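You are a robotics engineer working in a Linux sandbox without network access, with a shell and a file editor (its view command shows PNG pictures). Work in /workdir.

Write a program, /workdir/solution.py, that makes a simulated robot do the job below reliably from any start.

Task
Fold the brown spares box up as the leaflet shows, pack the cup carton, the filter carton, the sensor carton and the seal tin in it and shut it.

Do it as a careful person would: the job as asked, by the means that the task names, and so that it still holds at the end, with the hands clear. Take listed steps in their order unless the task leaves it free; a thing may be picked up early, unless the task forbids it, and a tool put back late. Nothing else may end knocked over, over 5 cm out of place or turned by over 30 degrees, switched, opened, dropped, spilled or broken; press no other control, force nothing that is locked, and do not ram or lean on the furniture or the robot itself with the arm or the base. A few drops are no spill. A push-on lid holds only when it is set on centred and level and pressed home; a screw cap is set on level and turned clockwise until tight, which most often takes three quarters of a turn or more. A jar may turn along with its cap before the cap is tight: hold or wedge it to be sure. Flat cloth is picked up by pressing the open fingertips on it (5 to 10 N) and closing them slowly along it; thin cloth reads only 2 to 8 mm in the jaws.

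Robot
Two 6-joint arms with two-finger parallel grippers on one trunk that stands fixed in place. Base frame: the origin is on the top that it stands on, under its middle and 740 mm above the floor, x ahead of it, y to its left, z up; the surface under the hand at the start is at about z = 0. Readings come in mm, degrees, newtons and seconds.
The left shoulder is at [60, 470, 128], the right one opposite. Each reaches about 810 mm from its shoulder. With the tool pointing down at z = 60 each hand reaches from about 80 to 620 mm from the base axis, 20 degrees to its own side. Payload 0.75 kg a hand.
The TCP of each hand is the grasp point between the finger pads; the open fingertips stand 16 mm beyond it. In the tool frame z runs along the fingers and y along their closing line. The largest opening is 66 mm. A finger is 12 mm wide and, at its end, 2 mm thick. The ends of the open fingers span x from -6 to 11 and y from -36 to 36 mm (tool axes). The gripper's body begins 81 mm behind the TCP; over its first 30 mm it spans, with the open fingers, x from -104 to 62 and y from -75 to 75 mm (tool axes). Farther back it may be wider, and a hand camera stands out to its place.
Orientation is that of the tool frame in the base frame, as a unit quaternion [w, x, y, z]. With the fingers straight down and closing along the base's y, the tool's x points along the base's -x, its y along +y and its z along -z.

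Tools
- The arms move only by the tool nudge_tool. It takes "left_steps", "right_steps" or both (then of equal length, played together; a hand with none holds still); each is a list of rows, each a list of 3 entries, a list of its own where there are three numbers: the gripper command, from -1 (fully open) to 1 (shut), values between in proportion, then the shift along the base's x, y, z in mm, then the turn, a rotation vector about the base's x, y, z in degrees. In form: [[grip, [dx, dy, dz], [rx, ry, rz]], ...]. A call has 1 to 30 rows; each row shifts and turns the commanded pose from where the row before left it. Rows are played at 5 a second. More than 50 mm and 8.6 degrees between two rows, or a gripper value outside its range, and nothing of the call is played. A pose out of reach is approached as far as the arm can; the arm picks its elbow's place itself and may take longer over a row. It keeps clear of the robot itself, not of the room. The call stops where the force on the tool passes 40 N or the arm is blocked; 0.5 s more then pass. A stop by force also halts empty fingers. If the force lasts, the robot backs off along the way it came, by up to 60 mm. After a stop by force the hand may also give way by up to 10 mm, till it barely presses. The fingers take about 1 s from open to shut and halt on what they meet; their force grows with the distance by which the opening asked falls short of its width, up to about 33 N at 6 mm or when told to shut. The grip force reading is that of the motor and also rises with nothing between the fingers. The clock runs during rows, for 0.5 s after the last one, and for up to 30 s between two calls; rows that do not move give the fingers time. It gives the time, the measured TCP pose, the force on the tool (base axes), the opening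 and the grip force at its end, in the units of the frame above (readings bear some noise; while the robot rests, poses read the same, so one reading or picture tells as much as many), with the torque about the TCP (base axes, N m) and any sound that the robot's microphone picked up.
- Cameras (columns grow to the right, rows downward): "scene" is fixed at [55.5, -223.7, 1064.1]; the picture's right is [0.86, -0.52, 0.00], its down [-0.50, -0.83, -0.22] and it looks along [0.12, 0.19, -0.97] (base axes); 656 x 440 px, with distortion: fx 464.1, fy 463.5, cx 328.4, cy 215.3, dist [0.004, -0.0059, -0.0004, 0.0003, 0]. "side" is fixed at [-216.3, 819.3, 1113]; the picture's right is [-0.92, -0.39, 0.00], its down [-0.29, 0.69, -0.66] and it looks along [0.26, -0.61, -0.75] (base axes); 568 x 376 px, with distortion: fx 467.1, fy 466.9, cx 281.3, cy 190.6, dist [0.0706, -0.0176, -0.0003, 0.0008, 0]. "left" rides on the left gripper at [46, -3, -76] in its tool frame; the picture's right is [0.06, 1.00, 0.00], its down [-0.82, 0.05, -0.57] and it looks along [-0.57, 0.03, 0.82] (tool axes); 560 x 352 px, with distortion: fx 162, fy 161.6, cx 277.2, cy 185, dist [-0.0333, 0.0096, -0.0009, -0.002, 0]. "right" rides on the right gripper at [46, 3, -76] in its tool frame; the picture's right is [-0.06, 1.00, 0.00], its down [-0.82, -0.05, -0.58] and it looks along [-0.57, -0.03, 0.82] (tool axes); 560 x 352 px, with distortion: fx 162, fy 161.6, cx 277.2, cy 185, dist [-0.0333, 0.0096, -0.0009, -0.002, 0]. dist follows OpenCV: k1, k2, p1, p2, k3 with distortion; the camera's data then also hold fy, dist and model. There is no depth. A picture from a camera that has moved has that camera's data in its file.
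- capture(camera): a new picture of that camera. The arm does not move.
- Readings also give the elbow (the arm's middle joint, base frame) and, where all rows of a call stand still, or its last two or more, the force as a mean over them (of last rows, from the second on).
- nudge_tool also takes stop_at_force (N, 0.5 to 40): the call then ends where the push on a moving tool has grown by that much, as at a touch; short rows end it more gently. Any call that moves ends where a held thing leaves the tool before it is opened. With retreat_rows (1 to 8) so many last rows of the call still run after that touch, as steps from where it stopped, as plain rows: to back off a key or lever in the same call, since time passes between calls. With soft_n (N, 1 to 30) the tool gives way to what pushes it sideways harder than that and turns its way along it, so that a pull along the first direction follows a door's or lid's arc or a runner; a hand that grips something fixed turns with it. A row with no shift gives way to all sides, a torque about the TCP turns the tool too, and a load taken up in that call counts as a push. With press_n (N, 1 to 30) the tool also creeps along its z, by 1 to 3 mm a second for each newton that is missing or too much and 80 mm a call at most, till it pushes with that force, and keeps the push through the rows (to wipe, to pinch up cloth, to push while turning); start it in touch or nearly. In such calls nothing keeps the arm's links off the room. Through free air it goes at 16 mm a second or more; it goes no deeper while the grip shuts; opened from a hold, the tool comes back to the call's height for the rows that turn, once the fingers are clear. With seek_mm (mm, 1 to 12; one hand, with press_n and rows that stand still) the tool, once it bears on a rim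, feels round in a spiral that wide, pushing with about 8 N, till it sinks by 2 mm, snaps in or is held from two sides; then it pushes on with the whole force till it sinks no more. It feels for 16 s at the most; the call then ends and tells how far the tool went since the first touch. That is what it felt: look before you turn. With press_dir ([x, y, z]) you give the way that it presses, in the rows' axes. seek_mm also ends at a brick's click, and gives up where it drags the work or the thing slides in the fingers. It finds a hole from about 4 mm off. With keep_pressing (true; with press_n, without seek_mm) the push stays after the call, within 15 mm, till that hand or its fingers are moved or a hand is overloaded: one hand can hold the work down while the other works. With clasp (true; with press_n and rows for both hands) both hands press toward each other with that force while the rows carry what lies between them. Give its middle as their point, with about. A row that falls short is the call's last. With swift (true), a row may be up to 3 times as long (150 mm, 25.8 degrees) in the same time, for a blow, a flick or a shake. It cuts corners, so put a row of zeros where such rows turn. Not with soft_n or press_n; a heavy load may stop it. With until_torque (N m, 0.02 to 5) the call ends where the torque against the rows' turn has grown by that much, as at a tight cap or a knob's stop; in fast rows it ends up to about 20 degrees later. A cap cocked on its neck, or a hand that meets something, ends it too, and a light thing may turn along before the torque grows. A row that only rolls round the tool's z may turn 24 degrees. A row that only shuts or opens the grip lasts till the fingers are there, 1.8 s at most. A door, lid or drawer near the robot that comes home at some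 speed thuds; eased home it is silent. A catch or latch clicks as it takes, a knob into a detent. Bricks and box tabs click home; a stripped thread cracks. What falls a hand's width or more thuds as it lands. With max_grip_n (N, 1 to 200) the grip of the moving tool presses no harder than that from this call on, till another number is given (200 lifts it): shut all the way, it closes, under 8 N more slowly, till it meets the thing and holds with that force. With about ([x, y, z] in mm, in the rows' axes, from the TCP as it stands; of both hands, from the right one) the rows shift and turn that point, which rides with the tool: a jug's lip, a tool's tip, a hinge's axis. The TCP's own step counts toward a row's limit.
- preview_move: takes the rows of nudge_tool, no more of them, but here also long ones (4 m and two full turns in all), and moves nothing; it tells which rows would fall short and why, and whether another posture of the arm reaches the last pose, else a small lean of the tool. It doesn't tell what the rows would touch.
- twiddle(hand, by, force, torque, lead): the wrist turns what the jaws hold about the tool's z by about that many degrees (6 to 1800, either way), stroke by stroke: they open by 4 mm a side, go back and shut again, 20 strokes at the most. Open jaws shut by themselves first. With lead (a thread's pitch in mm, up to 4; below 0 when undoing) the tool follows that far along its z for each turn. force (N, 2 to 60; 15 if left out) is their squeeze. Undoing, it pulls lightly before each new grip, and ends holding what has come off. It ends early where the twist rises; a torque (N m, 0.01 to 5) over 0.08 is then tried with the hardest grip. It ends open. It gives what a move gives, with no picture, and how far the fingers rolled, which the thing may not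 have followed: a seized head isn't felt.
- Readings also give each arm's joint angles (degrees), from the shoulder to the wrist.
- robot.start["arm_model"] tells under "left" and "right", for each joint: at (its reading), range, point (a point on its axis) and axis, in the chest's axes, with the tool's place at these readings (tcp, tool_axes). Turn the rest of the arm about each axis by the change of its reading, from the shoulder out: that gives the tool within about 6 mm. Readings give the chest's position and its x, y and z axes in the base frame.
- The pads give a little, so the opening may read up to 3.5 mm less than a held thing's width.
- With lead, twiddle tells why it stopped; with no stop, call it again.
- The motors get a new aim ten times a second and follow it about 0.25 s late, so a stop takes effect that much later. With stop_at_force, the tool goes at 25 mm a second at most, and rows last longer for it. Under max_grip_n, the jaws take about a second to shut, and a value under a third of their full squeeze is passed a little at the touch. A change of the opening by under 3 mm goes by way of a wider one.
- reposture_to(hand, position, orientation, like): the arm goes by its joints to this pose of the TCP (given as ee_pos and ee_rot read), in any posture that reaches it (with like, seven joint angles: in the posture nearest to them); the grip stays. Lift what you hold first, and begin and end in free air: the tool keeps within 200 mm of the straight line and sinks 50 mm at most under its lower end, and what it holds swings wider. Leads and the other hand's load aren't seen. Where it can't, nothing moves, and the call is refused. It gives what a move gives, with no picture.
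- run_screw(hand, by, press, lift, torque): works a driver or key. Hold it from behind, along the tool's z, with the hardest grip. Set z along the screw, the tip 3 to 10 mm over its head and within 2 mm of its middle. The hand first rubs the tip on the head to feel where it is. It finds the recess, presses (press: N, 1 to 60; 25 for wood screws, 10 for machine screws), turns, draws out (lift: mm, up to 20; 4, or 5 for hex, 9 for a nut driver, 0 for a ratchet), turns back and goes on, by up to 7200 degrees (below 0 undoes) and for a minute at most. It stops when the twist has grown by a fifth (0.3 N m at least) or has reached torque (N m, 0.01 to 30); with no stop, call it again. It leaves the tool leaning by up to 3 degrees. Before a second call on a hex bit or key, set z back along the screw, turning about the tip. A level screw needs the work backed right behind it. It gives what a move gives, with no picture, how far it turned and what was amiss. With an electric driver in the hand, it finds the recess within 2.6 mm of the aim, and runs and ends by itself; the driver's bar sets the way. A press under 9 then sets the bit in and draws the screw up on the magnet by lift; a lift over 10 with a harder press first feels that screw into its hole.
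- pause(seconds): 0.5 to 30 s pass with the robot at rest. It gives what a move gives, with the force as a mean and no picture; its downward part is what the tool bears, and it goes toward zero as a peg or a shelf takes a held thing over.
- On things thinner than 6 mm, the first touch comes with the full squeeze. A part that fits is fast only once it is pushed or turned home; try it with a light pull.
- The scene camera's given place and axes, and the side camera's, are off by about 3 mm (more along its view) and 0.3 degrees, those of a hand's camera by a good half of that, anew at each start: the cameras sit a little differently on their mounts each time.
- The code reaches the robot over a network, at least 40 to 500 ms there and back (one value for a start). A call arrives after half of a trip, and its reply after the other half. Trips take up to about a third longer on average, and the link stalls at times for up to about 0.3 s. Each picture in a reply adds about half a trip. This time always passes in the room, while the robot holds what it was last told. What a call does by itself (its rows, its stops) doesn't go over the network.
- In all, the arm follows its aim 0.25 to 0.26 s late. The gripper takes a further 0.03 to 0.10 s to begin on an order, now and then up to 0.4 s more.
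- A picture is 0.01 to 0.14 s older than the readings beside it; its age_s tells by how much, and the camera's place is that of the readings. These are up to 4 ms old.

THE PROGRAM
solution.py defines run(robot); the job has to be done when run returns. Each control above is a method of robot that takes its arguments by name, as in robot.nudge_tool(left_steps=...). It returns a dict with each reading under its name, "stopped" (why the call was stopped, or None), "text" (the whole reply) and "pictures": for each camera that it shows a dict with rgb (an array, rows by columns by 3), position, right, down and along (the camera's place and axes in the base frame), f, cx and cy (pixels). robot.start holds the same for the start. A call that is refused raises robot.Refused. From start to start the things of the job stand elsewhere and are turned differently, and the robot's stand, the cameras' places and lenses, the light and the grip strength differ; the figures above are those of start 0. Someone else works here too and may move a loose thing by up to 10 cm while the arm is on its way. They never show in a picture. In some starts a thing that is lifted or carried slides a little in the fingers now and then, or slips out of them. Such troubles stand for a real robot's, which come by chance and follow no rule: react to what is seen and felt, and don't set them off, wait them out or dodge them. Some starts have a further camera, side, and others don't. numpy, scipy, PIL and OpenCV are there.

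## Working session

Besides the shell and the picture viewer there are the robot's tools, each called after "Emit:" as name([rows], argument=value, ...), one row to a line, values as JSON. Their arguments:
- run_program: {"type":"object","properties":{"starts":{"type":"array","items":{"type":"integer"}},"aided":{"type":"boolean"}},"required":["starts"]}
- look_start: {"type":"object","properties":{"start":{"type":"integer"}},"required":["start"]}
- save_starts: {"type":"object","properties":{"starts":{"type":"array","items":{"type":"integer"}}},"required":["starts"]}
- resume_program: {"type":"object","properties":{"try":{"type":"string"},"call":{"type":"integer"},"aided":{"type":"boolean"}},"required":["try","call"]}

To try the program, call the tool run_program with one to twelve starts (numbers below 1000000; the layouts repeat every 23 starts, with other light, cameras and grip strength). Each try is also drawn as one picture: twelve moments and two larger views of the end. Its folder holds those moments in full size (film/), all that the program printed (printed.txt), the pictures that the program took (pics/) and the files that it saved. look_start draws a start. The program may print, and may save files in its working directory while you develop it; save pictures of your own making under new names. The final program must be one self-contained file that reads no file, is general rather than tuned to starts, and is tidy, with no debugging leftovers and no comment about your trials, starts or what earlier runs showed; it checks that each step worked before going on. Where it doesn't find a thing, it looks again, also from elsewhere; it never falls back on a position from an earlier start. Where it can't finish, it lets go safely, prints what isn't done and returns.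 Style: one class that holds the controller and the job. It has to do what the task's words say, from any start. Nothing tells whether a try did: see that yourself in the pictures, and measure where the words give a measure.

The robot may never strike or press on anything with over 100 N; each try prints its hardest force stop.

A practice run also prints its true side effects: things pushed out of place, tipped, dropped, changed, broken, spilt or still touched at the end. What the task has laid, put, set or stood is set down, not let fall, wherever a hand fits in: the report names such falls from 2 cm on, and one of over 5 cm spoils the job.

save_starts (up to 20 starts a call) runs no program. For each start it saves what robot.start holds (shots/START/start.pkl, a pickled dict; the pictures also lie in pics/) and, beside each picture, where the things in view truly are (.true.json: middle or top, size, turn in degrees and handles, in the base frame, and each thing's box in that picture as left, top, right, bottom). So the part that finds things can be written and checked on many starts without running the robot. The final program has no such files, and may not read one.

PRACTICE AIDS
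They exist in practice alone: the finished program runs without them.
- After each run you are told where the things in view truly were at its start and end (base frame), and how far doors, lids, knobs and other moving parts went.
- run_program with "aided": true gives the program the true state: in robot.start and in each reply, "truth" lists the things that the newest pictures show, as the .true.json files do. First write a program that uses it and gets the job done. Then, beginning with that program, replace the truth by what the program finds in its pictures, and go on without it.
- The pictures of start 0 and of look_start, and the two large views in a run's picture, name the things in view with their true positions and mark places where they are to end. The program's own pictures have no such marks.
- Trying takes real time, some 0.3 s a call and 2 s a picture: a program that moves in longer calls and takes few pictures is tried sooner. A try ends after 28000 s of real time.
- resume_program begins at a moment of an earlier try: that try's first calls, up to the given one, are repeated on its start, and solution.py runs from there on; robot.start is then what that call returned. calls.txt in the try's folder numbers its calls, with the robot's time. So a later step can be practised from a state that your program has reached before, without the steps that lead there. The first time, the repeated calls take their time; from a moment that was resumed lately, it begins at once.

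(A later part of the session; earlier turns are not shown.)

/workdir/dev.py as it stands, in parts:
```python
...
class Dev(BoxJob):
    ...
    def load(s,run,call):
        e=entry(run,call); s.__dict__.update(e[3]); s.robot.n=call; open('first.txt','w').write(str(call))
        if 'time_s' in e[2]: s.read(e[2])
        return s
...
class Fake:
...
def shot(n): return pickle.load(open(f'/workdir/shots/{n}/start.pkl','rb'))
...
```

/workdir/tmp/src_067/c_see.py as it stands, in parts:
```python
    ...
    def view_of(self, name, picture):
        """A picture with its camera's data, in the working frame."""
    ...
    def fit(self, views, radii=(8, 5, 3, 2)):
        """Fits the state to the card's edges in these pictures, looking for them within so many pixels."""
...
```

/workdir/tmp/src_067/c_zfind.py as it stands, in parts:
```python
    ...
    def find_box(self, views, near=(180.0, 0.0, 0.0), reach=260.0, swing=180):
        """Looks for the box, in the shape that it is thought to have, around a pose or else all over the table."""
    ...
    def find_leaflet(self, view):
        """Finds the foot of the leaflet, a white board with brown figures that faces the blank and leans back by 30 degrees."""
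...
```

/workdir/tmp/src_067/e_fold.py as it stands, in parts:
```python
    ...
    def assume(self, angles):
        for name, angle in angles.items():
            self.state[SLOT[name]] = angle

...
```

View /workdir/tmp/v213.png

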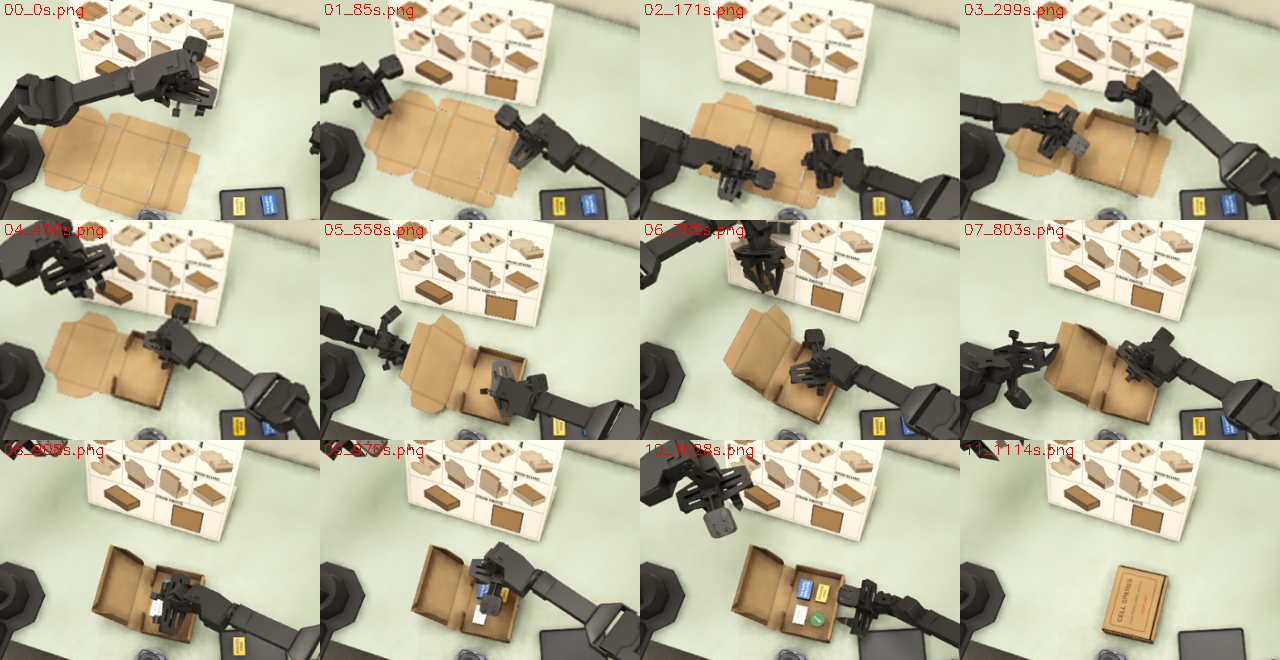

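```bash
cd /workdir && python3 - <<'EOF'
import cv2, numpy as np, glob
fs = [f'runs/068_start213/pics/{n}.png' for n in '276_scene 293_scene 302_scene 308_scene 317_scene 326_scene 334_scene 346_scene 356_scene 363_scene 373_scene 382_scene'.split()]
tiles = []
for f in fs:
    im = cv2.imread(f)
    t = cv2.resize(im, (426, 286), interpolation=cv2.INTER_AREA)
    cv2.putText(t, f.split('/')[-1], (3, 14), 0, .5, (0,0,255), 1)
    tiles.append(t)
cv2.imwrite('tmp/v213.png', np.vstack([np.hstack(tiles[i:i+3]) for i in (0,3,6,9)]))
EOF
awk '$2>540 && $2<720' runs/068_start213/calls.txt | awk '{printf "%s:%s:%s ", $1,int($2),substr($4,1,3)}'
```

```text
261:543:nud 262:545:nud 263:547:nud 264:550:nud 265:558:nud 266:558:cap 267:559:pau 268:559:cap 269:565:nud 270:571:pau 271:575:nud 272:575:cap 273:575:cap 274:577:pau 275:577:cap 276:589:nud 277:593:nud 278:596:nud 279:597:nud 280:602:nud 281:602:cap 282:603:pau 283:603:cap 284:605:nud 285:607:nud 286:609:nud 287:610:nud 288:611:nud 289:613:nud 290:613:cap 291:614:pau 292:615:cap 293:617:nud 294:620:nud 295:621:nud 296:624:nud 297:629:nud 298:629:cap 299:630:pau 300:631:cap 301:632:nud 302:635:nud 303:642:nud 304:644:nud 305:650:pau 306:655:nud 307:663:nud 308:665:nud 309:666:cap 310:667:pau 311:667:cap 312:669:nud 313:673:nud 314:674:nud 315:675:nud 316:676:nud 317:684:pau 318:687:nud 319:687:cap 320:688:cap 321:689:pau 322:689:cap 323:691:rep 324:699:nud 325:704:nud 326:704:cap 327:706:pau 328:706:cap 329:708:nud 330:710:nud 331:717:nud 332:719:nud 
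```

View /workdir/tmp/v213.png

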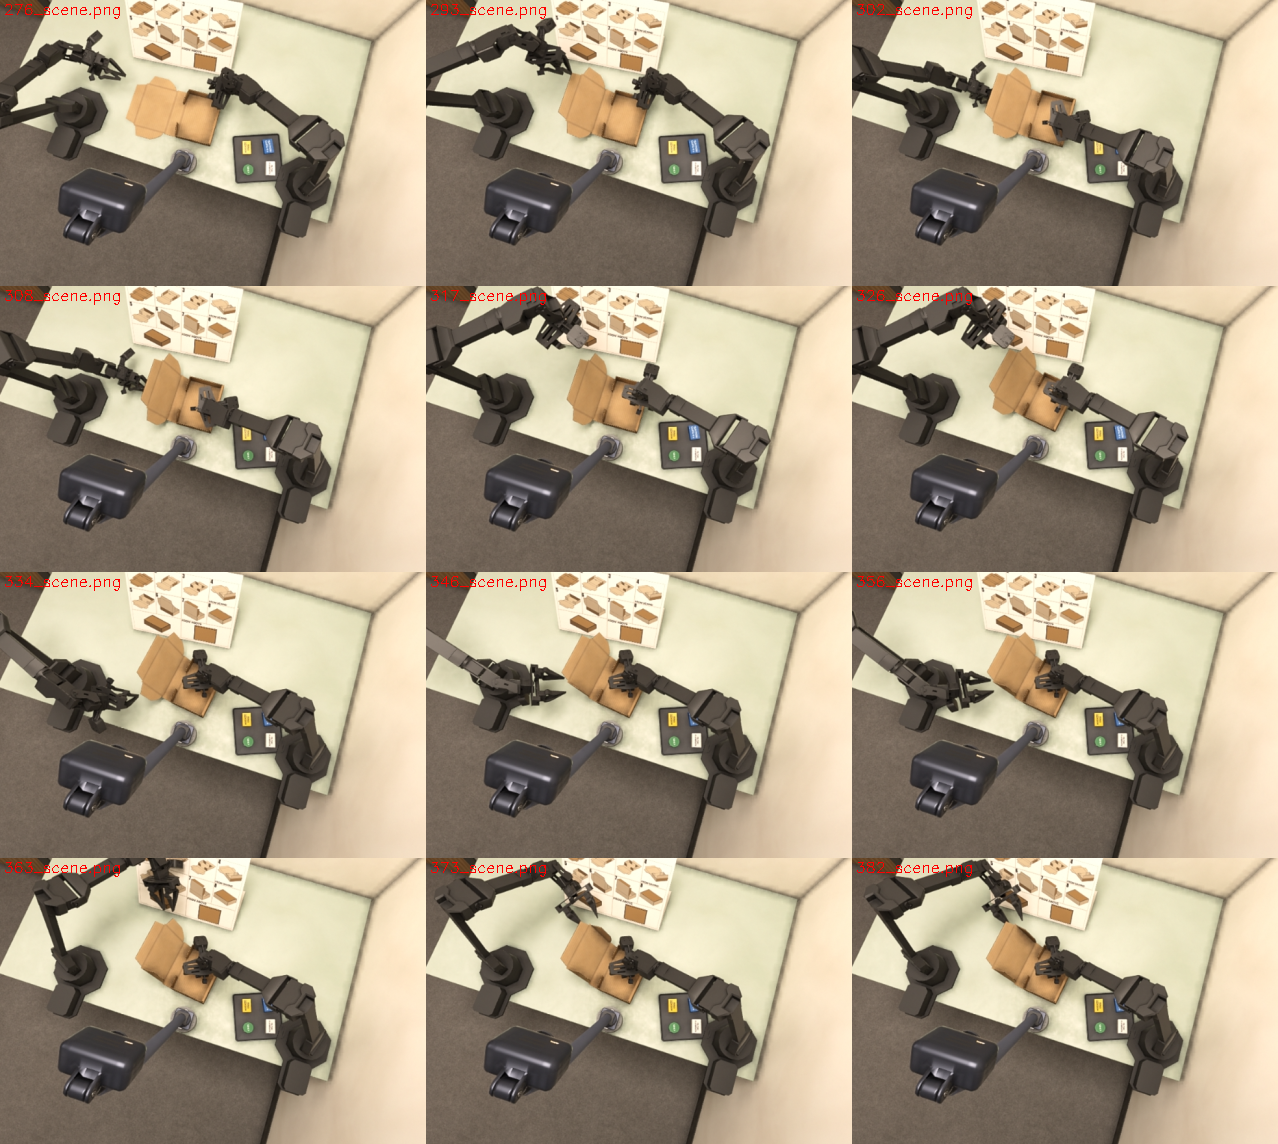

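```bash
cd /workdir && cat src/d_room.py; grep -n "def find_leaflet" -A32 src/c_zfind.py
```

```text
    # ------------------------------------------------------------------ room to move

    def balls(self, hand, q, opening):
        """Middles and radii of balls that enclose a hand and its arm, the fingers' first."""
        position, rotation = self.tool(hand, q)
        shoulder, elbow, wrist = self.chain(hand, q)[2][1:4]
        own = self.hand_balls(opening)
        crank = shoulder + about(2, SIGN[hand] * q[0]) @ about(1, q[1]) @ [0.0, 0.0, 300.0]
        links = np.vstack([np.linspace(wrist, elbow, 7)[1:], np.linspace(crank, shoulder, 5)[:-1]])
        return np.vstack([position + own[:, :3] @ rotation.T, links]), np.concatenate([own[:, 3], np.full(len(links), 36.0)])

    @staticmethod
    def apart(one, other):
        """Least distance between the balls of the two arms, less what the robot itself keeps between them."""
        return (cdist(one[0], other[0]) - one[1][:, None] - other[1]).min() - 8.0

    def off_card(self, balls, frames):
        """Least distance of balls from these panels of the box."""
        least = np.inf
        for name, (shift, rotation) in frames.items():
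            local, corners = (balls[0] - shift) @ rotation, self.outline(name)
            sides = np.roll(corners, -1, 0) - corners
            beside = ((local[:, None, :2] - corners) * unit(sides[:, ::-1] * [1, -1])).sum(2).max(1)
            above = np.abs(local[:, 2] - CARD / 2) - CARD / 2
            least = min(least, (np.hypot(np.maximum(beside, 0.0), np.maximum(above, 0.0)) - balls[1]).min())
        return least

    def off_leaflet(self, points):
        """How far each of these points is from the leaflet."""
        if self.leaflet is None:
            return np.full(len(points), np.inf)
        local = (points - self.leaflet[0]) @ self.leaflet[1]
        return np.linalg.norm(local - np.clip(local, [-210.0, 0.0, -200.0], [210.0, 305.0, 0.0]), axis=1)

    def off_room(self, balls):
        """Least distance of an arm's balls from the wall, the camera's pole, the leaflet and, but for the fingers, the table and the spares."""
        middles, radii = balls
        pole = np.hypot(middles[:, 0], middles[:, 1])
        gaps = [590.0 + middles[:, 1], pole - 22.0, self.off_leaflet(middles),
                np.hypot(np.maximum(pole - 48.0, 0.0), np.maximum(middles[:, 2] - 35.0, 0.0))]
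        below = [middles[:, 2]] + [np.hypot(np.maximum(np.linalg.norm(middles[:, :2] - middle, axis=1) - 32.0, 0.0),
                                            np.maximum(middles[:, 2] - 26.0, 0.0)) for middle, *_ in self.spares.values()]
        return min((np.min(gaps, 0) - radii).min(), (np.min(below, 0) - radii)[2 * len(FINGER):].min())

    def posture(self, hand, stop, anyway=False, near=UPRIGHT):
        """Joint readings for a stop; where it is out of reach None, unless they are wanted anyway."""
        position, rotation = self.place(*stop[:4])
        q = self.solve(hand, position, rotation, near)
        return q if anyway or self.within_reach(q) and np.linalg.norm(self.tool(hand, q)[0] - position) < 0.5 else None

    def swept(self, hand, stops):
        """The arm's balls at each of these stops and the room that it keeps; none where they cannot be reached one from the other."""
        swept, room, q = [], np.inf, None
        for stop in stops:
            before, q = q, self.posture(hand, stop, near=UPRIGHT if q is None else q)
            if q is None or before is not None and np.abs(q - before).max() > 2.5:
                return [], -np.inf
            swept.append(self.balls(hand, q, stop.opening))
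            room = min(room, self.off_room(swept[-1]), 2.0 * np.degrees(ENDS[5, 1] - np.abs(q[[3, 5]]).max()))
        return swept, room

    def travel(self, hand, q, opening=None):
        """Takes an arm to these joint readings by the shortest of a few ways that is clear of everything."""
        if hand in self.adrift:
            with suppress(self.robot.Refused):
                self.reposture(hand, self.at_ease(hand))
        opening = self.grip[hand] if opening is None else opening
        other, frames = self.balls(OTHER[hand], self.joints[OTHER[hand]], self.width[OTHER[hand]]), self.frames()

        def room(posture):
            balls = self.balls(hand, posture, opening)
            return min(self.apart(balls, other), self.off_room(balls), self.off_card(balls, frames), balls[0][:, 2].min())

        def moved(posture, back, shift):
            position, rotation = self.chain(hand, posture)[:2]
            return self.inverse(hand, position - back * rotation[:, 2] + shift, rotation, posture)

        start, chance = self.goal[hand], np.random.default_rng(0)
        ways = [[]] + [[moved(start, a, [0, 0, b]), moved(q, c, [0, 0, d])] for a, b, c, d in (
            (0, 40, 0, 40), (0, 0, 80, 0), (80, 0, 0, 0), (0, 90, 0, 0), (0, 0, 0, 90), (60, 0, 80, 0), (0, 90, 0, 90), (0, 150, 0, 150))]
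        for count in range(150):
            ends = [moved(end, chance.uniform(0, 120), chance.uniform([-70, -70, 0], [70, 70, 120])) for end in (start, q)]
            middle = np.append(REST[:3], ends[count % 2][3:]) + chance.normal(0.0, 0.15, 6)
            ways.append([ends[0], middle, ends[1]] if count % 3 == 2 else ends)
        wanted, best = min(18.0, room(start) - 1.0, room(q) - 1.0), (-np.inf, None)
        ends_clear = self.within_reach(start) and self.within_reach(q)
        for way in filter(lambda way: all(map(self.within_reach, way)), ways):
            legs, least = list(zip([start] + way, way + [q])), np.inf
            for posture in chance.permutation([a + (b - a) * share for a, b in legs for share in
                                               np.linspace(0.0, 1.0, int(np.abs(b - a) @ [22, 22, 22, 8, 8, 5]) + 2)]):
                least = min(least, room(posture) if posture[2] < 2.2 or self.within_reach(posture) or not ends_clear else -20.0)
                if least <= best[0]:
                    break
            best = max(best, (least, legs), key=lambda entry: entry[0])
            if least >= wanted:
                break
        if best[0] < min(room(start) - 1.0, -3.0):
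            raise Trouble(f"no clear way for the {self.real(hand)} arm")
        self.pushing[hand] = np.zeros(3)
        self.play({hand: [(posture, opening, np.zeros(3)) for a, b in best[1] for posture in self.swing(hand, a, b)]}, True)

    # ------------------------------------------------------------------ holding the box down

    def let_go(self, hand):
        """Takes a hand off the card that it holds down."""
        if hand in self.holding:
            stop = self.holding.pop(hand)
            stop = stop._replace(point=self.fingertip(hand))
            self.move(hand, [stop, stop._replace(point=stop.point + [0.0, 0.0, 8.0])], 4.0)
            self.move(hand, [stop._replace(point=stop.point + [0.0, 0.0, 8.0] - 55.0 * stop.rotation[:, 2])], 25.0, True)

    def set_down(self, hand):
        """Puts back on the table what a hand has lifted, if it still has hold of it."""
        stops = self.way_down.pop(hand, None)
        if stops and self.gripping(hand):
            self.move(hand, stops, 6.0)

    def gripping(self, hand):
        return self.width[hand] > self.grip[hand] + 0.6

    def release(self, hand, opening=30.0):
        """Opens the fingers where they are and draws them back."""
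        self.relax(hand)
        stop = self.here(hand, opening)
        self.move(hand, [stop, stop], max_grip_n=200)
        self.move(hand, [stop._replace(point=stop.point - 55.0 * stop.rotation[:, 2])], 20.0, True)

    def withdraw(self, hand, waist=52.0):
        self.let_go(hand)
        self.travel(hand, np.array([np.radians(waist), *REST[1:5], np.clip(self.goal[hand][5], -1.6, 1.6)]))

    def off_shapes(self, balls, shapes):
        """Least distance of an arm, but for its fingertips, from the walls of the box in each of these shapes."""
        keep = np.arange(len(balls[1])) % len(FINGER) + np.arange(len(balls[1])) // (2 * len(FINGER)) * 9 > 0
        walls = [{name: frame for name, frame in self.frames(self.shaped(shape)).items() if frame[1][2, 2] < 0.99} for shape in shapes]
        return min(self.off_card((balls[0][keep], balls[1][keep]), frames) for frames in walls)

    def homeward(self, hand, spot, tilt, swing, roll):
        """Orientation of a tool over a spot whose body leans toward the arm's foot, or by the swing to one side of it."""
        origin, yaw = self.box_pose()
        home = yaw.T @ ([60.0, -470.0 * SIGN[hand], 0.0] - origin)
        bearing = np.degrees(np.arctan2(home[1] - spot[1], home[0] - spot[0]))
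        return turn([0, 0, bearing + swing]) @ turn([0, tilt, 0]) @ turn([0, 0, roll - swing]) @ turn([180, 0, 0])

    def holds(self, hand, spots, shapes):
        """Ways in which a hand can press on one of these spots with its shut fingers: (stop, balls, room)."""
        found, flat = [], {name: frame for name, frame in self.frames(local=True).items() if frame[1][2, 2] > 0.99}
        spots = [spot for spot in spots if self.off_card((np.array([[*spot, CARD]]), np.zeros(1)), flat) < 3.0]
        for spot, tilt, swing, roll in product(spots, (15, 25, 35), (0, -40, 40), (0, -45, 45, -90, 90, -135, 135)):
            stop = Stop(np.array([*spot, CARD + 0.1 * tilt]), self.homeward(hand, spot, tilt, swing, roll), 0, 0.0)
            swept, room = self.swept(hand, [stop._replace(point=stop.point - 60.0 * stop.rotation[:, 2]), stop])
            if swept:
                found.append((stop, swept[1], min(room, self.off_shapes(swept[0], [{}]), self.off_shapes(swept[1], shapes))))
        return found

    def choose(self, hand, plans, spots, shapes):
        """The key of the first plan with ample room, else of that with the most, and the other hand's hold for it if it needs a new one."""
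        helper, options = OTHER[hand], []
        for key, plan in plans.items():
            swept, room = self.swept(hand, plan)
            if swept:
                room = min(room, 3.0 * self.off_card(swept[0], self.frames()))
                options.append((key, tuple(map(np.concatenate, zip(*swept))), room))

        def best(holds):
            return max(((min(room, hold_room, self.apart(balls, hold_balls), 20.0) - 2.0 * np.log1p(rank), key, stop)
                        for rank, (key, balls, room) in enumerate(options) for stop, hold_balls, hold_room in holds),
                       key=lambda entry: entry[0], default=(-np.inf, None, None))

        room, key, stop = best([(None, self.balls(helper, self.joints[helper], self.width[helper]), np.inf)])
        holding = helper in self.holding and self.force[helper][2] > 9.0
        if spots and not (holding and room > 8.0 and cdist([self.fingertip(helper)[:2]], spots).min() < 12.0):
            room, key, stop = best(self.holds(helper, spots, shapes))
        self.log("choose", hand, np.round(room), key, stop and stop.point[:2])
        if room < -5.0:
            raise Trouble(f"the {self.real(hand)} hand has no room for its work")
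        return key, stop

    def hold(self, hand, stop, force=22.0):
        """Presses the card down with the shut fingers and stays there."""
        self.let_go(hand)
        self.travel(hand, self.posture(hand, stop._replace(point=stop.point - 60.0 * stop.rotation[:, 2]), True), 0.0)
        self.move(hand, [stop._replace(point=stop.point + [0.0, 0.0, 8.0])], 20.0)
        self.move(hand, [stop, stop._replace(push=(0.0, 0.0, -force))], 4.0)
        self.holding[hand] = stop

    def approach(self, hand, plan, options=((1,), (-1,)), spots=(), shapes=({},)):
        """Picks among a plan's options, has the other hand hold the card down at one of the spots, goes to
        the plan's start and looks from there. Gives the option."""
        if spots:
            self.make_room(hand, [plan(*option) for option in options])
        option, hold = self.choose(hand, {option: plan(*option) for option in options}, spots, shapes)
        if hold:
            self.withdraw(hand)
            self.hold(OTHER[hand], hold)
        self.let_go(hand)
        first = plan(*option)[0]
        self.travel(hand, self.posture(hand, first, True), first.opening)
        if self.look(hand) > 25.0:
            raise Trouble("the box has moved")
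        return option

    def prepare(self, hand, plan, *choices):
        """Approaches a plan and gives its stops for what was seen from there."""
        return plan(*self.approach(hand, plan, *choices))

    def check_grip(self, hand, what, width=CARD):
        """Makes sure that the jaws hold something of this width."""
        if not max(width - 4.5, 0.6) < self.width[hand] < width + 4.0:
            raise Trouble(f"the {self.real(hand)} hand does not hold the {what}")
42:    def find_leaflet(self, view):
43-        """Finds the foot of the leaflet, a white board with brown figures that faces the blank and leans back by 30 degrees."""
44-        def board(half, low, high):
45-            return np.array([[x, y, 0.0] for x in (-half, half) for y in (low, high)]) @ turn([60, 0, 0]).T
46-
47-        front = np.array([[x, y, 0.0] for x in (-235.0, 235.0) for y in (-25.0, 0.0)])
48-        solids = [(-1.0, np.vstack([front, board(235.0, 0.0, 150.0)])), (1.0, board(210.0, 0.0, 150.0)), (0.3, board(190.0, 20.0, 150.0))]
49-        figures = cv2.erode(np.uint8(view["card"] > 0), np.ones((5, 5)))
50-        near_figure = np.clip(2.0 - cv2.distanceTransform(1 - figures, cv2.DIST_L2, 3) / (0.07 * view["focus"][0]), 0.0, 1.0)
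51-        white = np.minimum(np.maximum((view["red"] + 0.01) / 0.02, -1.0), near_figure)
52-        evidence = [(view["light"] > 110.0) * np.where(view["brown"] > 0.14, -0.3, white)]
53-        blank, yaws = self.state[SLOT["box"]][:2], np.arange(-180, 180, 5)
54-        _, x, y, yaw = self.locate([view], evidence, solids, blank, 360.0, yaws, 6.0,
55-                                   lambda places: np.array([unit(places - blank) @ turn([0, 0, yaw])[:2, 1] > 0.6 for yaw in yaws]))
56-        share, x, y, yaw = self.locate([view], evidence, solids, np.array([x, y]), 50.0, yaw + np.arange(-6, 7), 2.5)
57-        self.log("leaflet", round(share, 2), x, y, yaw)
58-        if share > 0.15:
59-            self.leaflet = (np.array([x, y, 0.0]), turn([0, 0, yaw]) @ turn([60, 0, 0]))
60-
61-    @staticmethod
62-    def colour_of(name, view):
63-        """For each pixel how much it looks like a spare, from -1 to 1. Glare makes any of them pale."""
64-        light, red, green = view["light"], view["red"], view["green"]
65-        tests = {"cup carton": [(-red - green - np.interp(light, [90.0, 150.0], [0.45, 0.1])) / 0.06, (light - 25.0) / 10.0],
66-                 "seal tin": [(-red - 0.16) / 0.06, (green + 0.05) / 0.05, (light - 25.0) / 10.0],
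67-                 "sensor carton": [(green - 1.5 * red - 0.05) / 0.04, (green - np.interp(light, [130.0, 200.0], [0.35, 0.14])) / 0.06, (red + 0.03) / 0.03],
68-                 "filter carton": [(light - 100.0) / 25.0, (red + 0.07) / 0.02, (red - green + 0.085) / 0.03, (0.09 - green) / 0.04]}
69-        unlike_table = np.max([(light - 205.0) / 10.0, (0.03 - green) / 0.02, (red + 0.005) / 0.015], 0)
70-        pale = np.min([(light - 115.0) / 20.0, (0.12 - red - 0.3 * green) / 0.03, unlike_table], 0)
71-        return np.maximum(np.clip(np.min(tests[name], 0), -1.0, 1.0), np.clip(pale, -1.0, 0.3))
72-
73-    @staticmethod
74-    def footprint(size, margin=0.0):
```

```bash
cd /workdir && sed -n 1,62p src/d_zseat.py; grep -n "def make_room" -A22 src/d_zseat.py; grep -n "def fold_wing" -A48 src/f_lid.py; grep -n "def view_of" -A42 src/c_see.py; sed -n 1,41p src/c_zfind.py
```

```text
    # ------------------------------------------------------------------ getting ready

    def begin(self):
        """Finds out which way the blank lies, and takes over the arms where they stand."""
        pictures = self.robot.start["pictures"]
        share, pose = self.find_box([self.view_of(name, pictures[name]) for name in self.fixed])
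        self.mirrored = bool(np.cos(np.radians(pose[2])) < 0.0)
        self.read(self.robot.start)
        views = [self.view_of(name, pictures[name]) for name in self.fixed]
        self.assume({"box": self.find_box(views)[1]})
        self.find_leaflet(views[0])
        for hand in HANDS:
            self.reposture(hand, self.joints[hand] - np.radians([0.0, 2.0, 0.0, 0.0, 0.0, 0.0]))
        self.park()
        views = [self.capture(name) for name in self.fixed]
        share, pose = self.find_box(views)
        if share < 0.4 or abs(pose[2]) > 90.0:
            raise Trouble("the flat blank is not to be seen")
        self.assume({"box": pose})
        self.fit(views)
        self.find_leaflet(views[0])
        self.survey(views)

    def park(self):
        """Swings both arms aside, the one that is farther in first."""
        for hand in sorted(HANDS, key=lambda hand: -self.goal[hand][0]):
            self.withdraw(hand, 20.0)

    def survey(self, views, names=SPARES, least=0.66):
        """Looks for spares all over the table, in one picture after the other."""
        for name in names:
            any(self.find_spare(name, view, np.array([170.0, -170.0]), 320.0, least) for view in views)

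    def calibrate(self, hand):
        """Looks at the blank from a few postures, to learn where the hand truly is for its readings."""
        views = []
        for u, tilt, roll in ((0.0, 25, 75), (50.0, 8, 0), (20.0, 20, -75), (20.0, 30, 20)):
            spot = (u, 20.0 - 80.0 * SIGN[hand])
            stop = Stop(np.array([*spot, 125.0]), self.homeward(hand, spot, tilt, 0, roll), 0, OPENING)
            if len(views) < 3 and self.swept(hand, [stop])[1] > 25.0:
                self.travel(hand, self.posture(hand, stop), OPENING)
                views.append(self.capture(hand))
                self.see_fingers(views[-1])
        self.withdraw(hand, 20.0)
        if not views or self.look() > 10.0:
            raise Trouble("the blank could not be looked at from near by")
        kept = (self.state, self.cover)
        self.fit(views, (30, 22, 15, 10, 6, 4, 3, 2))
        if self.mismatch(views) > 0.04 * (1 + self.tries):
            self.state, self.cover = kept
            raise Trouble(f"the {self.real(hand)} hand's pictures do not suit the blank")

    def gaps(self, corners, pose):
        """How far these corners of the box would stay, at a pose, from the pole, the tray and the leaflet."""
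        points = corners @ about(2, np.radians(pose[2])).T + [*pose[:2], 0.0]
        gaps = [np.hypot(points[:, 0], points[:, 1]).min() - 50.0]
        gaps += [np.linalg.norm(points[:, :2] - middle, axis=1).min() - 55.0
                 for name, (middle, *_) in self.spares.items() if name not in self.packed and not self.in_box(name)]
        return np.array(gaps + [self.off_leaflet(points).min()])

    def seat(self, stage):
74:    def make_room(self, hand, plans):
75-        """Where all of these plans are cramped, brings the box to the nearest pose that gives one of them room."""
76-        start, best = self.state[SLOT["box"]].copy(), (0.0, None)
77-        corners = self.placed(self.frames(local=True))[0]
78-
79-        def room(pose):
80-            self.assume({"box": pose})
81-            return max(self.swept(hand, plan)[1] for plan in plans)
82-
83-        if room(start) > 4.0:
84-            return
85-        shifts = product(range(-24, 25, 12), range(-30, 31, 15), range(-15, 26, 5))
86-        for pose in sorted((start + shift for shift in shifts), key=lambda pose: self.offset(pose, start)):
87-            if best[0] < 16.0 and pose[0] < 222.0 and self.gaps(corners, pose).min() > 6.0 and room(pose - [0, 0, 2.5]) > best[0]:
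88-                best = max(best, (min(room(pose - [0, 0, 2.5]), room(pose + [0, 0, 2.5])), pose), key=lambda entry: entry[0])
89-        self.assume({"box": start})
90-        self.log("make_room", start, best)
91-        if best[1] is not None:
92-            self.bring_box(best[1], 6.0)
93-
94-    def slide_blank(self, target):
95-        """Presses on the blank with both hands and slides it to a pose."""
96-        start, ways = self.state[SLOT["box"]].copy(), []
66:    def fold_wing(self, sign):
67-        """Twists a wing past square by its top corner, then presses it nearly flat on the lid between the fingers."""
68-        name, s = "wing" + sign, float(sign + "1")
69-        spots = self.floor_spots(0.0, 25.0)
70-
71-        def twisting(closing, tilt):
72-            rotation = aim([-s * np.sin(np.radians(tilt)), -np.cos(np.radians(tilt)), 0.0], np.array([0, 0, closing]))
73-
74-            def at(angle, opening, back=0.0):
75-                return self.carried(name, Stop(np.array([116.0 * s, 213.0, 1.5]) - back * rotation[:, 2], rotation, 0, opening), {name: angle})
76-            now = self.angle(name)
77-            return ([at(now, 45.0, 55.0), at(now, 45.0), at(now, 0.0)] + [at(angle, 0.0) for angle in np.linspace(now, 143, 8)[1:]]
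78-                    + [at(110, 0.0), at(82, 0.0), at(82, 22.0), at(82, 22.0, 50.0)])
79-
80-        def pressing(closing, tilt):
81-            def at(angle, extra=0.0, back=0.0):
82-                half = np.radians(90.0 - angle / 2)
83-                inward, across = np.array([-s * np.cos(half), 0.0, np.sin(half)]), np.array([s * np.sin(half), 0.0, np.cos(half)])
84-                rotation = aim(np.sin(np.radians(tilt)) * inward - [0.0, np.cos(np.radians(tilt)), 0.0], closing * across)
85-                reach = 30.0 - 6.0 * np.cos(np.radians(tilt)) * np.cos(half)
86-                point = np.array([92.0 * s, 208.0, 1.5]) + inward * (27.0 * np.cos(half) - 4.0) - back * rotation[:, 2]
87-                return self.carried("lid", Stop(point, rotation, 0, min(2 * reach * np.sin(half) + 3.0 + extra, OPENING)), {})
88-            now = self.angle(name)
89-            return ([at(now, 16.0, 48.0), at(now, 16.0)] + [at(angle) for angle in np.linspace(now, 168, 8)]
90-                    + [at(130, 4.0), at(100, 14.0), at(100, 14.0, 46.0)])
91-
92-        if self.angle(name) < 74.0:
93-            self.twist("left", name, self.prepare("left", twisting, list(product((1, -1), (28, 36, 45))), spots), 83.0)
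94-        stops = self.prepare("left", pressing, list(product((1, -1), (33, 42))), spots)
95-        self.move("left", stops[1:2], 15.0, True)
96-        self.move("left", stops[2:10], 7.0)
97-        self.wait(7)
98-        self.move("left", stops[10:], 12.0)
99-        self.assume({name: 95.0})
100-        if self.look("left", doubtful=[name]) > 12.0 or self.angle(name) < 89.0:
101-            raise Trouble("a wing does not stay square")
102-
103-    def fold_flap(self):
104-        """Twists the flap a little past square. It keeps enough spring to hold the shut lid."""
105-        def plan(closing, tilt):
106-            rotation = aim([np.sin(np.radians(tilt)), -np.cos(np.radians(tilt)), 0.0], np.array([0, 0, closing]))
107-
108-            def at(angle, opening, away=0.0):
109-                give = np.interp(angle, [60.0, 105.0], [0.0, 5.0])
110-                stop = Stop(np.array([40.0, 268.0, 1.5]) - away * rotation[:, 2], rotation, 0, opening)
111-                return self.carried("flap", stop, {"flap": angle, "back": self.angle("back") - give, "lid": self.angle("lid") - give})
112-            now = self.angle("flap")
113-            return ([at(now, 50.0, 48.0), at(now, 50.0), at(now, 0.0)] + [at(angle, 0.0) for angle in np.linspace(now, 110, 8)[1:]]
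114-                    + [at(85, 0.0), at(62, 0.0), at(62, 24.0), at(62, 24.0, 42.0)])
4:    def view_of(self, name, picture):
5-        """A picture with its camera's data, in the working frame."""
6-        rgb, cx, dist = picture["rgb"], picture["cx"], np.array(picture.get("dist", np.zeros(5)), float)
7-        position = np.array(picture["position"], float)
8-        rotation = Rotation.from_matrix(np.array([picture["right"], picture["down"], picture["along"]]).T).as_matrix()
9-        if self.mirrored:
10-            rgb, cx, dist = rgb[:, ::-1], rgb.shape[1] - 1 - cx, dist * [1, 1, 1, -1, 1]
11-            position, rotation = MIRROR @ position, MIRROR @ rotation @ np.diag([-1.0, 1.0, 1.0])
12-        view = {"name": name, "dist": dist, "position": position, "rotation": rotation, "jolt": np.zeros(6),
13-                "focus": np.array([picture["f"], picture.get("fy", picture["f"])]), "middle": np.array([cx, picture["cy"]]),
14-                "joints": dict(self.joints)}
15-        if name in HANDS:
16-            tcp, axes = self.chain(name, self.joints[name])[:2]
17-            view.update(position=axes.T @ (position - tcp), rotation=axes.T @ rotation)
18-        rgb = cv2.GaussianBlur(np.ascontiguousarray(rgb, np.float32), (0, 0), 0.6)
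19-        rgb = rgb * self.gain(view, rgb)
20-        light = rgb.mean(2)
21-        red, green = (rgb[..., 0] - rgb[..., 1]) / (light + 20.0), (rgb[..., 1] - rgb[..., 2]) / (light + 20.0)
22-        brown = red + 0.3 * green
23-        card = 1.0 * ((brown > 0.16) & (light > 40.0)) - 1.0 * ((brown < 0.12) & (light > 115.0))
24-        view.update(rgb=rgb, light=light, red=red, green=green, brown=brown, card=card)
25-        return view
26-
27-    def gain(self, view, rgb):
28-        """Gains that give the table its usual colour, from the greenest of what a camera's first pictures show around the box."""
29-        name = self.real(view["name"])
30-        colours = self.colours.get(name, np.zeros((0, 3)))
31-        if len(colours) < 1500:
32-            pixels = self.project(view, self.camera(view), np.array(list(product(range(0, 340, 8), range(-400, 400, 8), [0.0]))))
33-            around = 1 - cv2.dilate(self.silhouette({**view, "light": rgb[..., 0]}, self.state).astype(np.uint8), np.ones((15, 15)))
34-            seen = np.stack([self.sample(rgb[..., band] * around, pixels, 0.0) for band in range(3)], 1)
35-            colours = self.colours[name] = np.vstack([colours, seen[(seen.mean(1) > 70.0) & (seen.max(1) < 248.0)]])
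36-        if len(colours) < 50:
37-            return 1.0
38-        colours = colours[colours.mean(1) > 0.7 * np.percentile(colours.mean(1), 95)]
39-        order = np.argsort(colours[:, 0] / colours[:, 1])
40-        return TABLE / np.median(colours[order[len(order) // 20:len(order) // 4]], 0)
41-
42-    def capture(self, name):
43-        if name in HANDS:
44-            self.wait(0.5)
45-        return self.view_of(name, self.robot.capture(camera=self.real(name))["pictures"][self.real(name)])
46-

    # ------------------------------------------------------------------ finding things

    def locate(self, views, evidence, solids, near, reach, yaws, grain, allowed=None):
        """Where on the table, within reach of a point, solids cover most evidence: (share of a full match, x, y, yaw).

        Solids are (weight, corners) and are painted one over the other as the cameras would see them."""
        def shadows(eye, yaw):
            for weight, corners in solids:
                points = corners @ about(2, np.radians(yaw)).T + [*near, 0.0]
                yield weight, eye[:2] + (points - eye)[:, :2] * eye[2] / np.maximum(eye[2] - points[:, 2:], 0.3 * eye[2]) - near

        scores, full = 0.0, 0.0
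        for view, image in zip(views, evidence):
            camera = self.camera(view)
            half = int(max(np.abs(shadow).max() for yaw in yaws for _, shadow in shadows(camera[0], yaw)) / grain) + 2
            axis = grain * np.arange(-half - int(reach / grain), half + int(reach / grain) + 1)
            ground = np.stack(np.meshgrid(near[0] + axis, near[1] + axis, [0.0]), -1)[:, :, 0]
            plan = self.sample(image, self.project(view, camera, ground), 0.0).astype(np.float32)
            stamps = np.zeros((len(yaws), 2 * half + 1, 2 * half + 1), np.float32)
            for stamp, yaw in zip(stamps, yaws):
                for weight, shadow in shadows(camera[0], yaw):
                    cv2.fillConvexPoly(stamp, cv2.convexHull(np.int32(16 * (shadow / grain + half))), weight, shift=4)
            scores = scores + np.array([cv2.matchTemplate(plan, stamp, cv2.TM_CCORR) for stamp in stamps])
            full = full + np.abs(stamps).sum((1, 2))[:, None, None]
        places = ground[half:-half, half:-half, :2]
        scores = np.where(allowed(places) if allowed else True, scores / np.sqrt(full * full.max()), -1.0)
        turned, row, column = np.unravel_index(scores.argmax(), scores.shape)
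        return (float(scores.max()), *places[row, column], yaws[turned])

    def find_box(self, views, near=(180.0, 0.0, 0.0), reach=260.0, swing=180):
        """Looks for the box, in the shape that it is thought to have, around a pose or else all over the table."""
        panels = [shift + np.array([[*corner, z] for corner in self.outline(name) for z in (0.0, CARD)]) @ rotation.T
                  for name, (shift, rotation) in self.frames(local=True).items()]
        ring = np.array([[-14.0, -14.0, 0.0], [14.0, -14.0, 0.0], [14.0, 14.0, 0.0], [-14.0, 14.0, 0.0]])
        solids = [(-1.0, (panel[:, None] + ring).reshape(-1, 3)) for panel in panels] + [(1.0, panel) for panel in panels]
        evidence = [view["card"] for view in views]
        _, x, y, yaw = self.locate(views, evidence, solids, np.array(near[:2]), reach, near[2] + np.arange(-swing, swing, 5), 5.0)
        share, *pose = self.locate(views, evidence, solids, np.array([x, y]), 30.0, yaw + np.arange(-6, 7), 2.0)
        return share, np.array(pose)
```

```bash
cd /workdir && cat runs/068_start213/pics/006_scene.json; echo; grep -n "^def \|^class \|    def " dev.py; ls tmp/*.py | tr '\n' ' '; grep -h "leaflet" runs/067_*/out.txt runs/061_*/out.txt | head -30
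```

```text
{"position": [-55.5, -139.9, 1065.4], "right": [0.303, -0.953, 0.0], "down": [-0.9376, -0.2981, -0.1791], "along": [0.1706, 0.0543, -0.9838], "f": 411.4, "cx": 328.4, "cy": 215.3, "fy": 410.9, "dist": [0.004, -0.0059, -0.0004, 0.0003, 0], "model": "radial", "age_s": 0.099}
4:def source(parts=None):
12:def where():
18:def packed(r):
20:def unpacked(r):
22:class Rec:
23:    def __init__(s,robot):
27:    def __getattr__(s,n):
28:        def f(**k):
35:def readlog(d):
41:def truth_of(r,mirrored=False):
50:def short(k): return k.replace('front ear','fe').replace('back ear','be').replace('side','s').replace('wing','w')
51:class Dev(BoxJob):
52:    def __init__(s,robot,record=True):
57:    def log(s,*a): print(f'[{getattr(s.robot,"n",0)}]',*a,file=s.out,flush=True)
58:    def snap(s): return {k:v for k,v in s.__dict__.items() if k not in ('robot','out','edges','first','last_step') and not callable(v)}
59:    def truth(s): return truth_of(s.robot.last,s.mirrored)
60:    def errors(s):
63:    def steps(s): return list(super().steps())[s.first:s.last_step]
64:    def attempt(s,stage,step,arguments,creases):
71:    def look(s,*hands,doubtful=()):
75:    def resume(s,run,step,last=99):
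78:    def load(s,run,call):
82:    def run(s):
86:    def st(s,h,f=0,tag=''):
90:    def draw(s,view,state=None):
96:def grid(ims,cols,path,scale=1):
102:class Fake:
103:    def __init__(s,start): s.start=start; s.last=start; s.n=0
104:def shot(n): return pickle.load(open(f'/workdir/shots/{n}/start.pkl','rb'))
105:def lastrun(k=1): return sorted(glob.glob('/workdir/runs/*'))[-k]
106:def rundir(run): return sorted(glob.glob(f'/workdir/runs/{run}*'))[0]
108:def hull_points(opening):
119:def panel_gaps(j,pts,state=None):
125:def first_of(d): return int(open(d+'/first.txt').read()) if os.path.exists(d+'/first.txt') else 0
126:def entry(run,call):
128:def job_at(e,start=None):
133:def view_at(run,i,L=None):
tmp/a.py tmp/all.py tmp/an1.py tmp/an2.py tmp/an3.py tmp/an4.py tmp/b.py tmp/cal.py tmp/cal1.py tmp/cal2.py tmp/carve.py tmp/col.py tmp/d1.py tmp/d2.py tmp/d3.py tmp/d4.py tmp/d5.py tmp/d6.py tmp/d7.py tmp/dbg.py tmp/dev_old.py tmp/drop.py tmp/e.py tmp/exp032.py tmp/fc.py tmp/held.py tmp/hf.py tmp/lagq.py tmp/lookcmp.py tmp/looks.py tmp/mklooks.py tmp/mksp.py tmp/mkst.py tmp/mock_old.py tmp/mres.py tmp/probe.py tmp/q.py tmp/reach.py tmp/rect.py tmp/relook.py tmp/solution_049.py tmp/solution_068.py tmp/sp.py tmp/st.py tmp/t1.py tmp/t2.py tmp/t3.py tmp/t4.py tmp/t5.py tmp/t6.py tmp/t7.py tmp/t8.py tmp/t9.py tmp/wb.py tmp/x1.py tmp/x_lock.py [0] leaflet 0.75 388.0 153.5 -105
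[6] leaflet 0.74 397.12712590773276 152.3712775068942 -105
[0] leaflet 0.75 398.0 134.5 -75
[6] leaflet 0.74 404.84270607389647 133.81536287310647 -75
[0] leaflet 0.75 -95.5 134.0 90
[6] leaflet 0.74 -102.74470394524889 129.1028722153017 89
[0] leaflet 0.47 388.0 70.5 -87
[6] leaflet 0.73 397.6297927424716 75.33781778640096 -89
[0] leaflet 0.74 369.0 162.0 -82
[6] leaflet 0.75 374.61483457911424 163.91025554044572 -82
[0] leaflet 0.76 383.0 128.5 -99
[6] leaflet 0.72 386.9701914419679 129.13541627878575 -99
[0] leaflet 0.67 -74.0 155.5 91
[6] leaflet 0.67 -80.47628958825771 150.41002464616233 90
[0] leaflet 0.58 403.0 161.0 -99
[6] leaflet 0.68 409.18096815156315 162.1412040698729 -99
[0] leaflet 0.7 394.5 128.0 -76
[6] leaflet 0.69 399.8835627549394 127.08737918806283 -76
[0] leaflet 0.39 378.5 121.0 -89
[6] leaflet 0.66 401.1211717888038 120.22102078651228 -85
[0] leaflet 0.78 391.0 79.0 -90
[6] leaflet 0.77 399.47152518851817 79.1507912684728 -90
[0] leaflet 0.76 375.5 49.5 -74
[6] leaflet 0.75 381.9934890363753 49.3643580615023 -73
[0] leaflet 0.76 391.5 55.5 -74
[6] leaflet 0.76 392.2067969918412 50.49476073911333 -73
[0] leaflet 0.65 -84.5 155.5 85
[6] leaflet 0.65 -86.16890347587898 156.23060843321178 85
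[0] leaflet 0.76 400.0 87.5 -77
[6] leaflet 0.75 400.70948576507965 95.06935379210555 -77
```

```bash
cd /workdir && sed -n 1,56p dev.py | cut -c1-220; sed -n 96,140p dev.py | cut -c1-220; ls shots | tr '\n' ' '
```

```text
import pickle, numpy as np, time, sys, glob, os, cv2, copy, traceback
from PIL import Image
np.set_printoptions(precision=1,suppress=True,linewidth=200)
def source(parts=None):
    return ''.join(open(f).read() for f in sorted(glob.glob('/workdir/src/*.py')))
import types; sys.modules['job']=types.ModuleType('job'); G=sys.modules['job'].__dict__
SRC=globals().get('FROZEN') or source()
exec(compile(SRC,'<job>','exec'),G); globals().update({k:v for k,v in G.items() if not k.startswith('__') and k!='run'})
import linecache; linecache.cache['<job>']=(len(SRC),None,SRC.splitlines(True),'<job>')
TN={'front':'front wall','rim':'wall top','inner':'inner wall','back':'back wall','lid':'lid','flap':'lid flap'}
for s,n in (('+','right'),('-','left')): TN.update({'side'+s:n+' side','front ear'+s:n+' front ear','back ear'+s:n+' back ear','wing'+s:n+' lid wing'})
def where():
    f=sys._getframe(); out=[]
    while f:
        if f.f_code.co_filename=='<job>' and f.f_code.co_name not in ('run','attempt','play','<listcomp>'): out.append((f.f_code.co_name,f.f_lineno-f.f_code.co_firstlineno))
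        f=f.f_back
    return out[::-1]
def packed(r):
    r=dict(r); r['pictures']={n:{**p,'rgb':cv2.imencode('.png',np.ascontiguousarray(p['rgb']),[cv2.IMWRITE_PNG_COMPRESSION,1])[1]} for n,p in r.get('pictures',{}).items()}; return r
def unpacked(r):
    r=dict(r); r['pictures']={n:{**p,'rgb':cv2.imdecode(p['rgb'],1) if p['rgb'].ndim<3 else p['rgb']} for n,p in r.get('pictures',{}).items()}; return r
class Rec:
    def __init__(s,robot):
        s.robot=robot; s.start=robot.start; s.Refused=robot.Refused; s.f=open('log.pkl','wb'); s.n=0; s.last=robot.start; s.job=None; s.time=robot.start.get('time_s',0)
        s.keep=getattr(robot,'mock',0) is not True
        pickle.dump(('start',{},packed(robot.start),None,[]),s.f)
    def __getattr__(s,n):
        def f(**k):
            r=getattr(s.robot,n)(**k); s.n+=1; s.last=r
            if 'time_s' in r: s.time=r['time_s']
            if r.get('stopped') and s.job: s.job.log('STOP',r['stopped'][:110],where()[:3])
            if s.keep: pickle.dump((n,k,packed(r),s.job.snap() if s.job else None,where()),s.f); s.f.flush()
            return r
        return f
def readlog(d):
    out=[]
    with open(d+'/log.pkl','rb') as f:
        while True:
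            try: out.append(pickle.load(f))
            except (EOFError,pickle.UnpicklingError): return out
def truth_of(r,mirrored=False):
    T={t['name']:t for t in r.get('truth',[])}; out={}
    for k,n in TN.items():
        if mirrored: k=k.translate(str.maketrans('+-','-+'))
        if 'brown spares box '+n in T: out[k]=T['brown spares box '+n]['now']
    if 'brown spares box' in T:
        b=T['brown spares box']; out['box']=[b['centre'][0],b['centre'][1],b['yaw'],b['tilt'],b['centre'][2]]
        if mirrored: out['box'][1]*=-1; out['box'][2]=(360-b['yaw'])%360-180
    return out
def short(k): return k.replace('front ear','fe').replace('back ear','be').replace('side','s').replace('wing','w')
class Dev(BoxJob):
    def __init__(s,robot,record=True):
        s.out=open('out.txt','a') if record else sys.stdout
        super().__init__(Rec(robot) if record else robot)
        s.first=0; s.last_step=99
        if record: s.robot.job=s; open('src.txt','w').write(SRC)
def grid(ims,cols,path,scale=1):
    h=max(i.shape[0] for i in ims); w=max(i.shape[1] for i in ims)
    o=np.zeros(((len(ims)+cols-1)//cols*h,cols*w,3),np.uint8)
    for k,i in enumerate(ims): o[k//cols*h:k//cols*h+i.shape[0],k%cols*w:k%cols*w+i.shape[1]]=i
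    if scale!=1: o=cv2.resize(o,None,fx=scale,fy=scale,interpolation=cv2.INTER_CUBIC if scale>1 else cv2.INTER_AREA)
    Image.fromarray(o).save(path)
class Fake:
    def __init__(s,start): s.start=start; s.last=start; s.n=0
def shot(n): return pickle.load(open(f'/workdir/shots/{n}/start.pkl','rb'))
def lastrun(k=1): return sorted(glob.glob('/workdir/runs/*'))[-k]
def rundir(run): return sorted(glob.glob(f'/workdir/runs/{run}*'))[0]
Z=np.zeros(3); A=np.array
def hull_points(opening):
    secs=[(16,-2.6,9.4,0,2),(8,-6,11.5,0,4.5),(0,-9,14,.5,7.5),(-20,-17,17,2,16),(-40,-28,27,4,26),(-75,-28,27,5,27)]
    P=[]
    for z in np.arange(16,-76,-4.):
        c=[np.interp(-z,[-s[0] for s in secs],[s[k] for s in secs]) for k in range(1,5)]
        for x in np.linspace(c[0],c[1],5):
            for y in (c[2],(c[2]+c[3])/2,c[3]): P+=[(x,opening/2+y,z),(x,-opening/2-y,z)]
    n=len(P)
    for lo,hi in (((-40,-75,-105),(35,75,-75)),((40,-12,-95),(62,12,-73)),((-120,-25,-148),(-40,25,-100)),((-38,-38,-230),(38,38,-105))):
        P+=[(x,y,z) for x in np.linspace(lo[0],hi[0],6) for y in np.linspace(lo[1],hi[1],11) for z in np.linspace(lo[2],hi[2],4)]
    return np.array(P),n
def panel_gaps(j,pts,state=None):
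    out={}
    for name,(sh,R) in j.frames(state,local=True).items():
        l=(pts-sh)@R; c=j.outline(name); s=np.roll(c,-1,0)-c; n=unit(np.stack([s[:,1],-s[:,0]],1))
        d=np.maximum(((l[:,None,:2]-c)*n).sum(2).max(1),0); e=np.maximum(np.abs(l[:,2]-1.5)-1.5,0); out[name]=np.hypot(d,e)
    return out
def first_of(d): return int(open(d+'/first.txt').read()) if os.path.exists(d+'/first.txt') else 0
def entry(run,call):
    d=rundir(run); e=readlog(d)[call-first_of(d)]; return e[:2]+(unpacked(e[2]),)+e[3:]
def job_at(e,start=None):
    """a controller as it was just after the call of this log entry"""
    j=Dev.__new__(Dev); j.out=sys.stdout; j.robot=Fake(e[2]); j.edges=j.edge_points(); j.clicks=0; j.__dict__.update(copy.deepcopy(e[3]))
    if 'left_ee_pos' in e[2]: j.read(e[2])
    return j
def view_at(run,i,L=None):
    """controller and view for the capture at call i, with the white balance that the earlier pictures give"""
    L=L or readlog(rundir(run)); n=L[i][1]['camera']; colours={}
    for k in [k for k in range(1,i) if L[k][0]=='capture' and L[k][1]['camera']==n][:6]+[i]:
        e=L[k][:2]+(unpacked(L[k][2]),)+L[k][3:]; j=job_at(e); j.colours=j.__dict__.get('colours',colours); v=j.view_of(j.real(n),e[2]['pictures'][n])
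    return j,v
0 1 10 11 12 13 14 15 16 17 18 19 2 20 21 22 3 4 5 6 7 8 9 
```

```bash
cd /workdir && cat > tmp/lf.py <<'EOF'
import sys; sys.path.insert(0,'/workdir')
from dev import *
import json
def pic(f):
    p=json.load(open(f[:-4]+'.json')); p['rgb']=np.array(Image.open(f).convert('RGB')); return p
def begin(d, quiet=False):
    st=dict(shot(0)); P=sorted(glob.glob(d+'/pics/*.png'))
    st['pictures']={f.split('_')[-1][:-4]:pic(f) for f in P if '/000_' in f}
    j=Dev(Fake(st),False); logs=[]; j.log=lambda *a: logs.append(a)
    views=[j.view_of(n,st['pictures'][n]) for n in j.fixed]
    share,pose=j.find_box(views); j.mirrored=bool(np.cos(np.radians(pose[2]))<0)
    views=[j.view_of(n,st['pictures'][n]) for n in j.fixed]
    j.assume({'box':j.find_box(views)[1]}); j.find_leaflet(views[0])
    views=[j.view_of(n,pic([f for f in P if f.endswith(n+'.png')][1])) for n in j.fixed]
    j.assume({'box':j.find_box(views)[1]}); j.fit(views); j.find_leaflet(views[0])
    return j,views,logs
if __name__=='__main__':
    for d in sorted(glob.glob('runs/068_*')):
        j,views,logs=begin(d)
        print(d[-3:],[np.round(np.array(l[1:],float),2).tolist() for l in logs if l[0]=='leaflet'])
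EOF
python3 tmp/lf.py
```

```text
209 [[0.64, -87.5, 160.0, 85.0], [0.64, -93.69, 159.4, 85.0]]
210 [[0.74, 397.5, 94.0, -78.0], [0.74, 395.07, 97.81, -78.0]]
211 [[0.75, 373.0, 41.5, -91.0], [0.75, 376.18, 37.88, -91.0]]
212 [[0.71, -88.0, 102.0, 85.0], [0.71, -96.96, 107.51, 86.0]]
213 [[0.27, -43.5, 151.0, 90.0], [0.27, -46.24, -139.93, 89.0]]
214 [[0.43, -79.0, 105.5, 88.0], [0.4, -78.55, 105.83, 88.0]]
215 [[0.46, 396.0, 92.0, -93.0], [0.7, 398.02, 85.73, -91.0]]
216 [[0.5, 385.5, 102.5, -74.0], [0.74, 385.84, 97.66, -73.0]]
217 [[0.42, 403.5, 100.5, -85.0], [0.63, 405.86, 97.48, -85.0]]
218 [[0.7, 375.5, 104.5, -85.0], [0.69, 382.28, 105.45, -85.0]]
219 [[0.73, 386.0, 159.0, -97.0], [0.73, 395.15, 157.32, -98.0]]
220 [[0.78, 393.5, 153.0, -105.0], [0.7, 395.38, 148.48, -105.0]]
```

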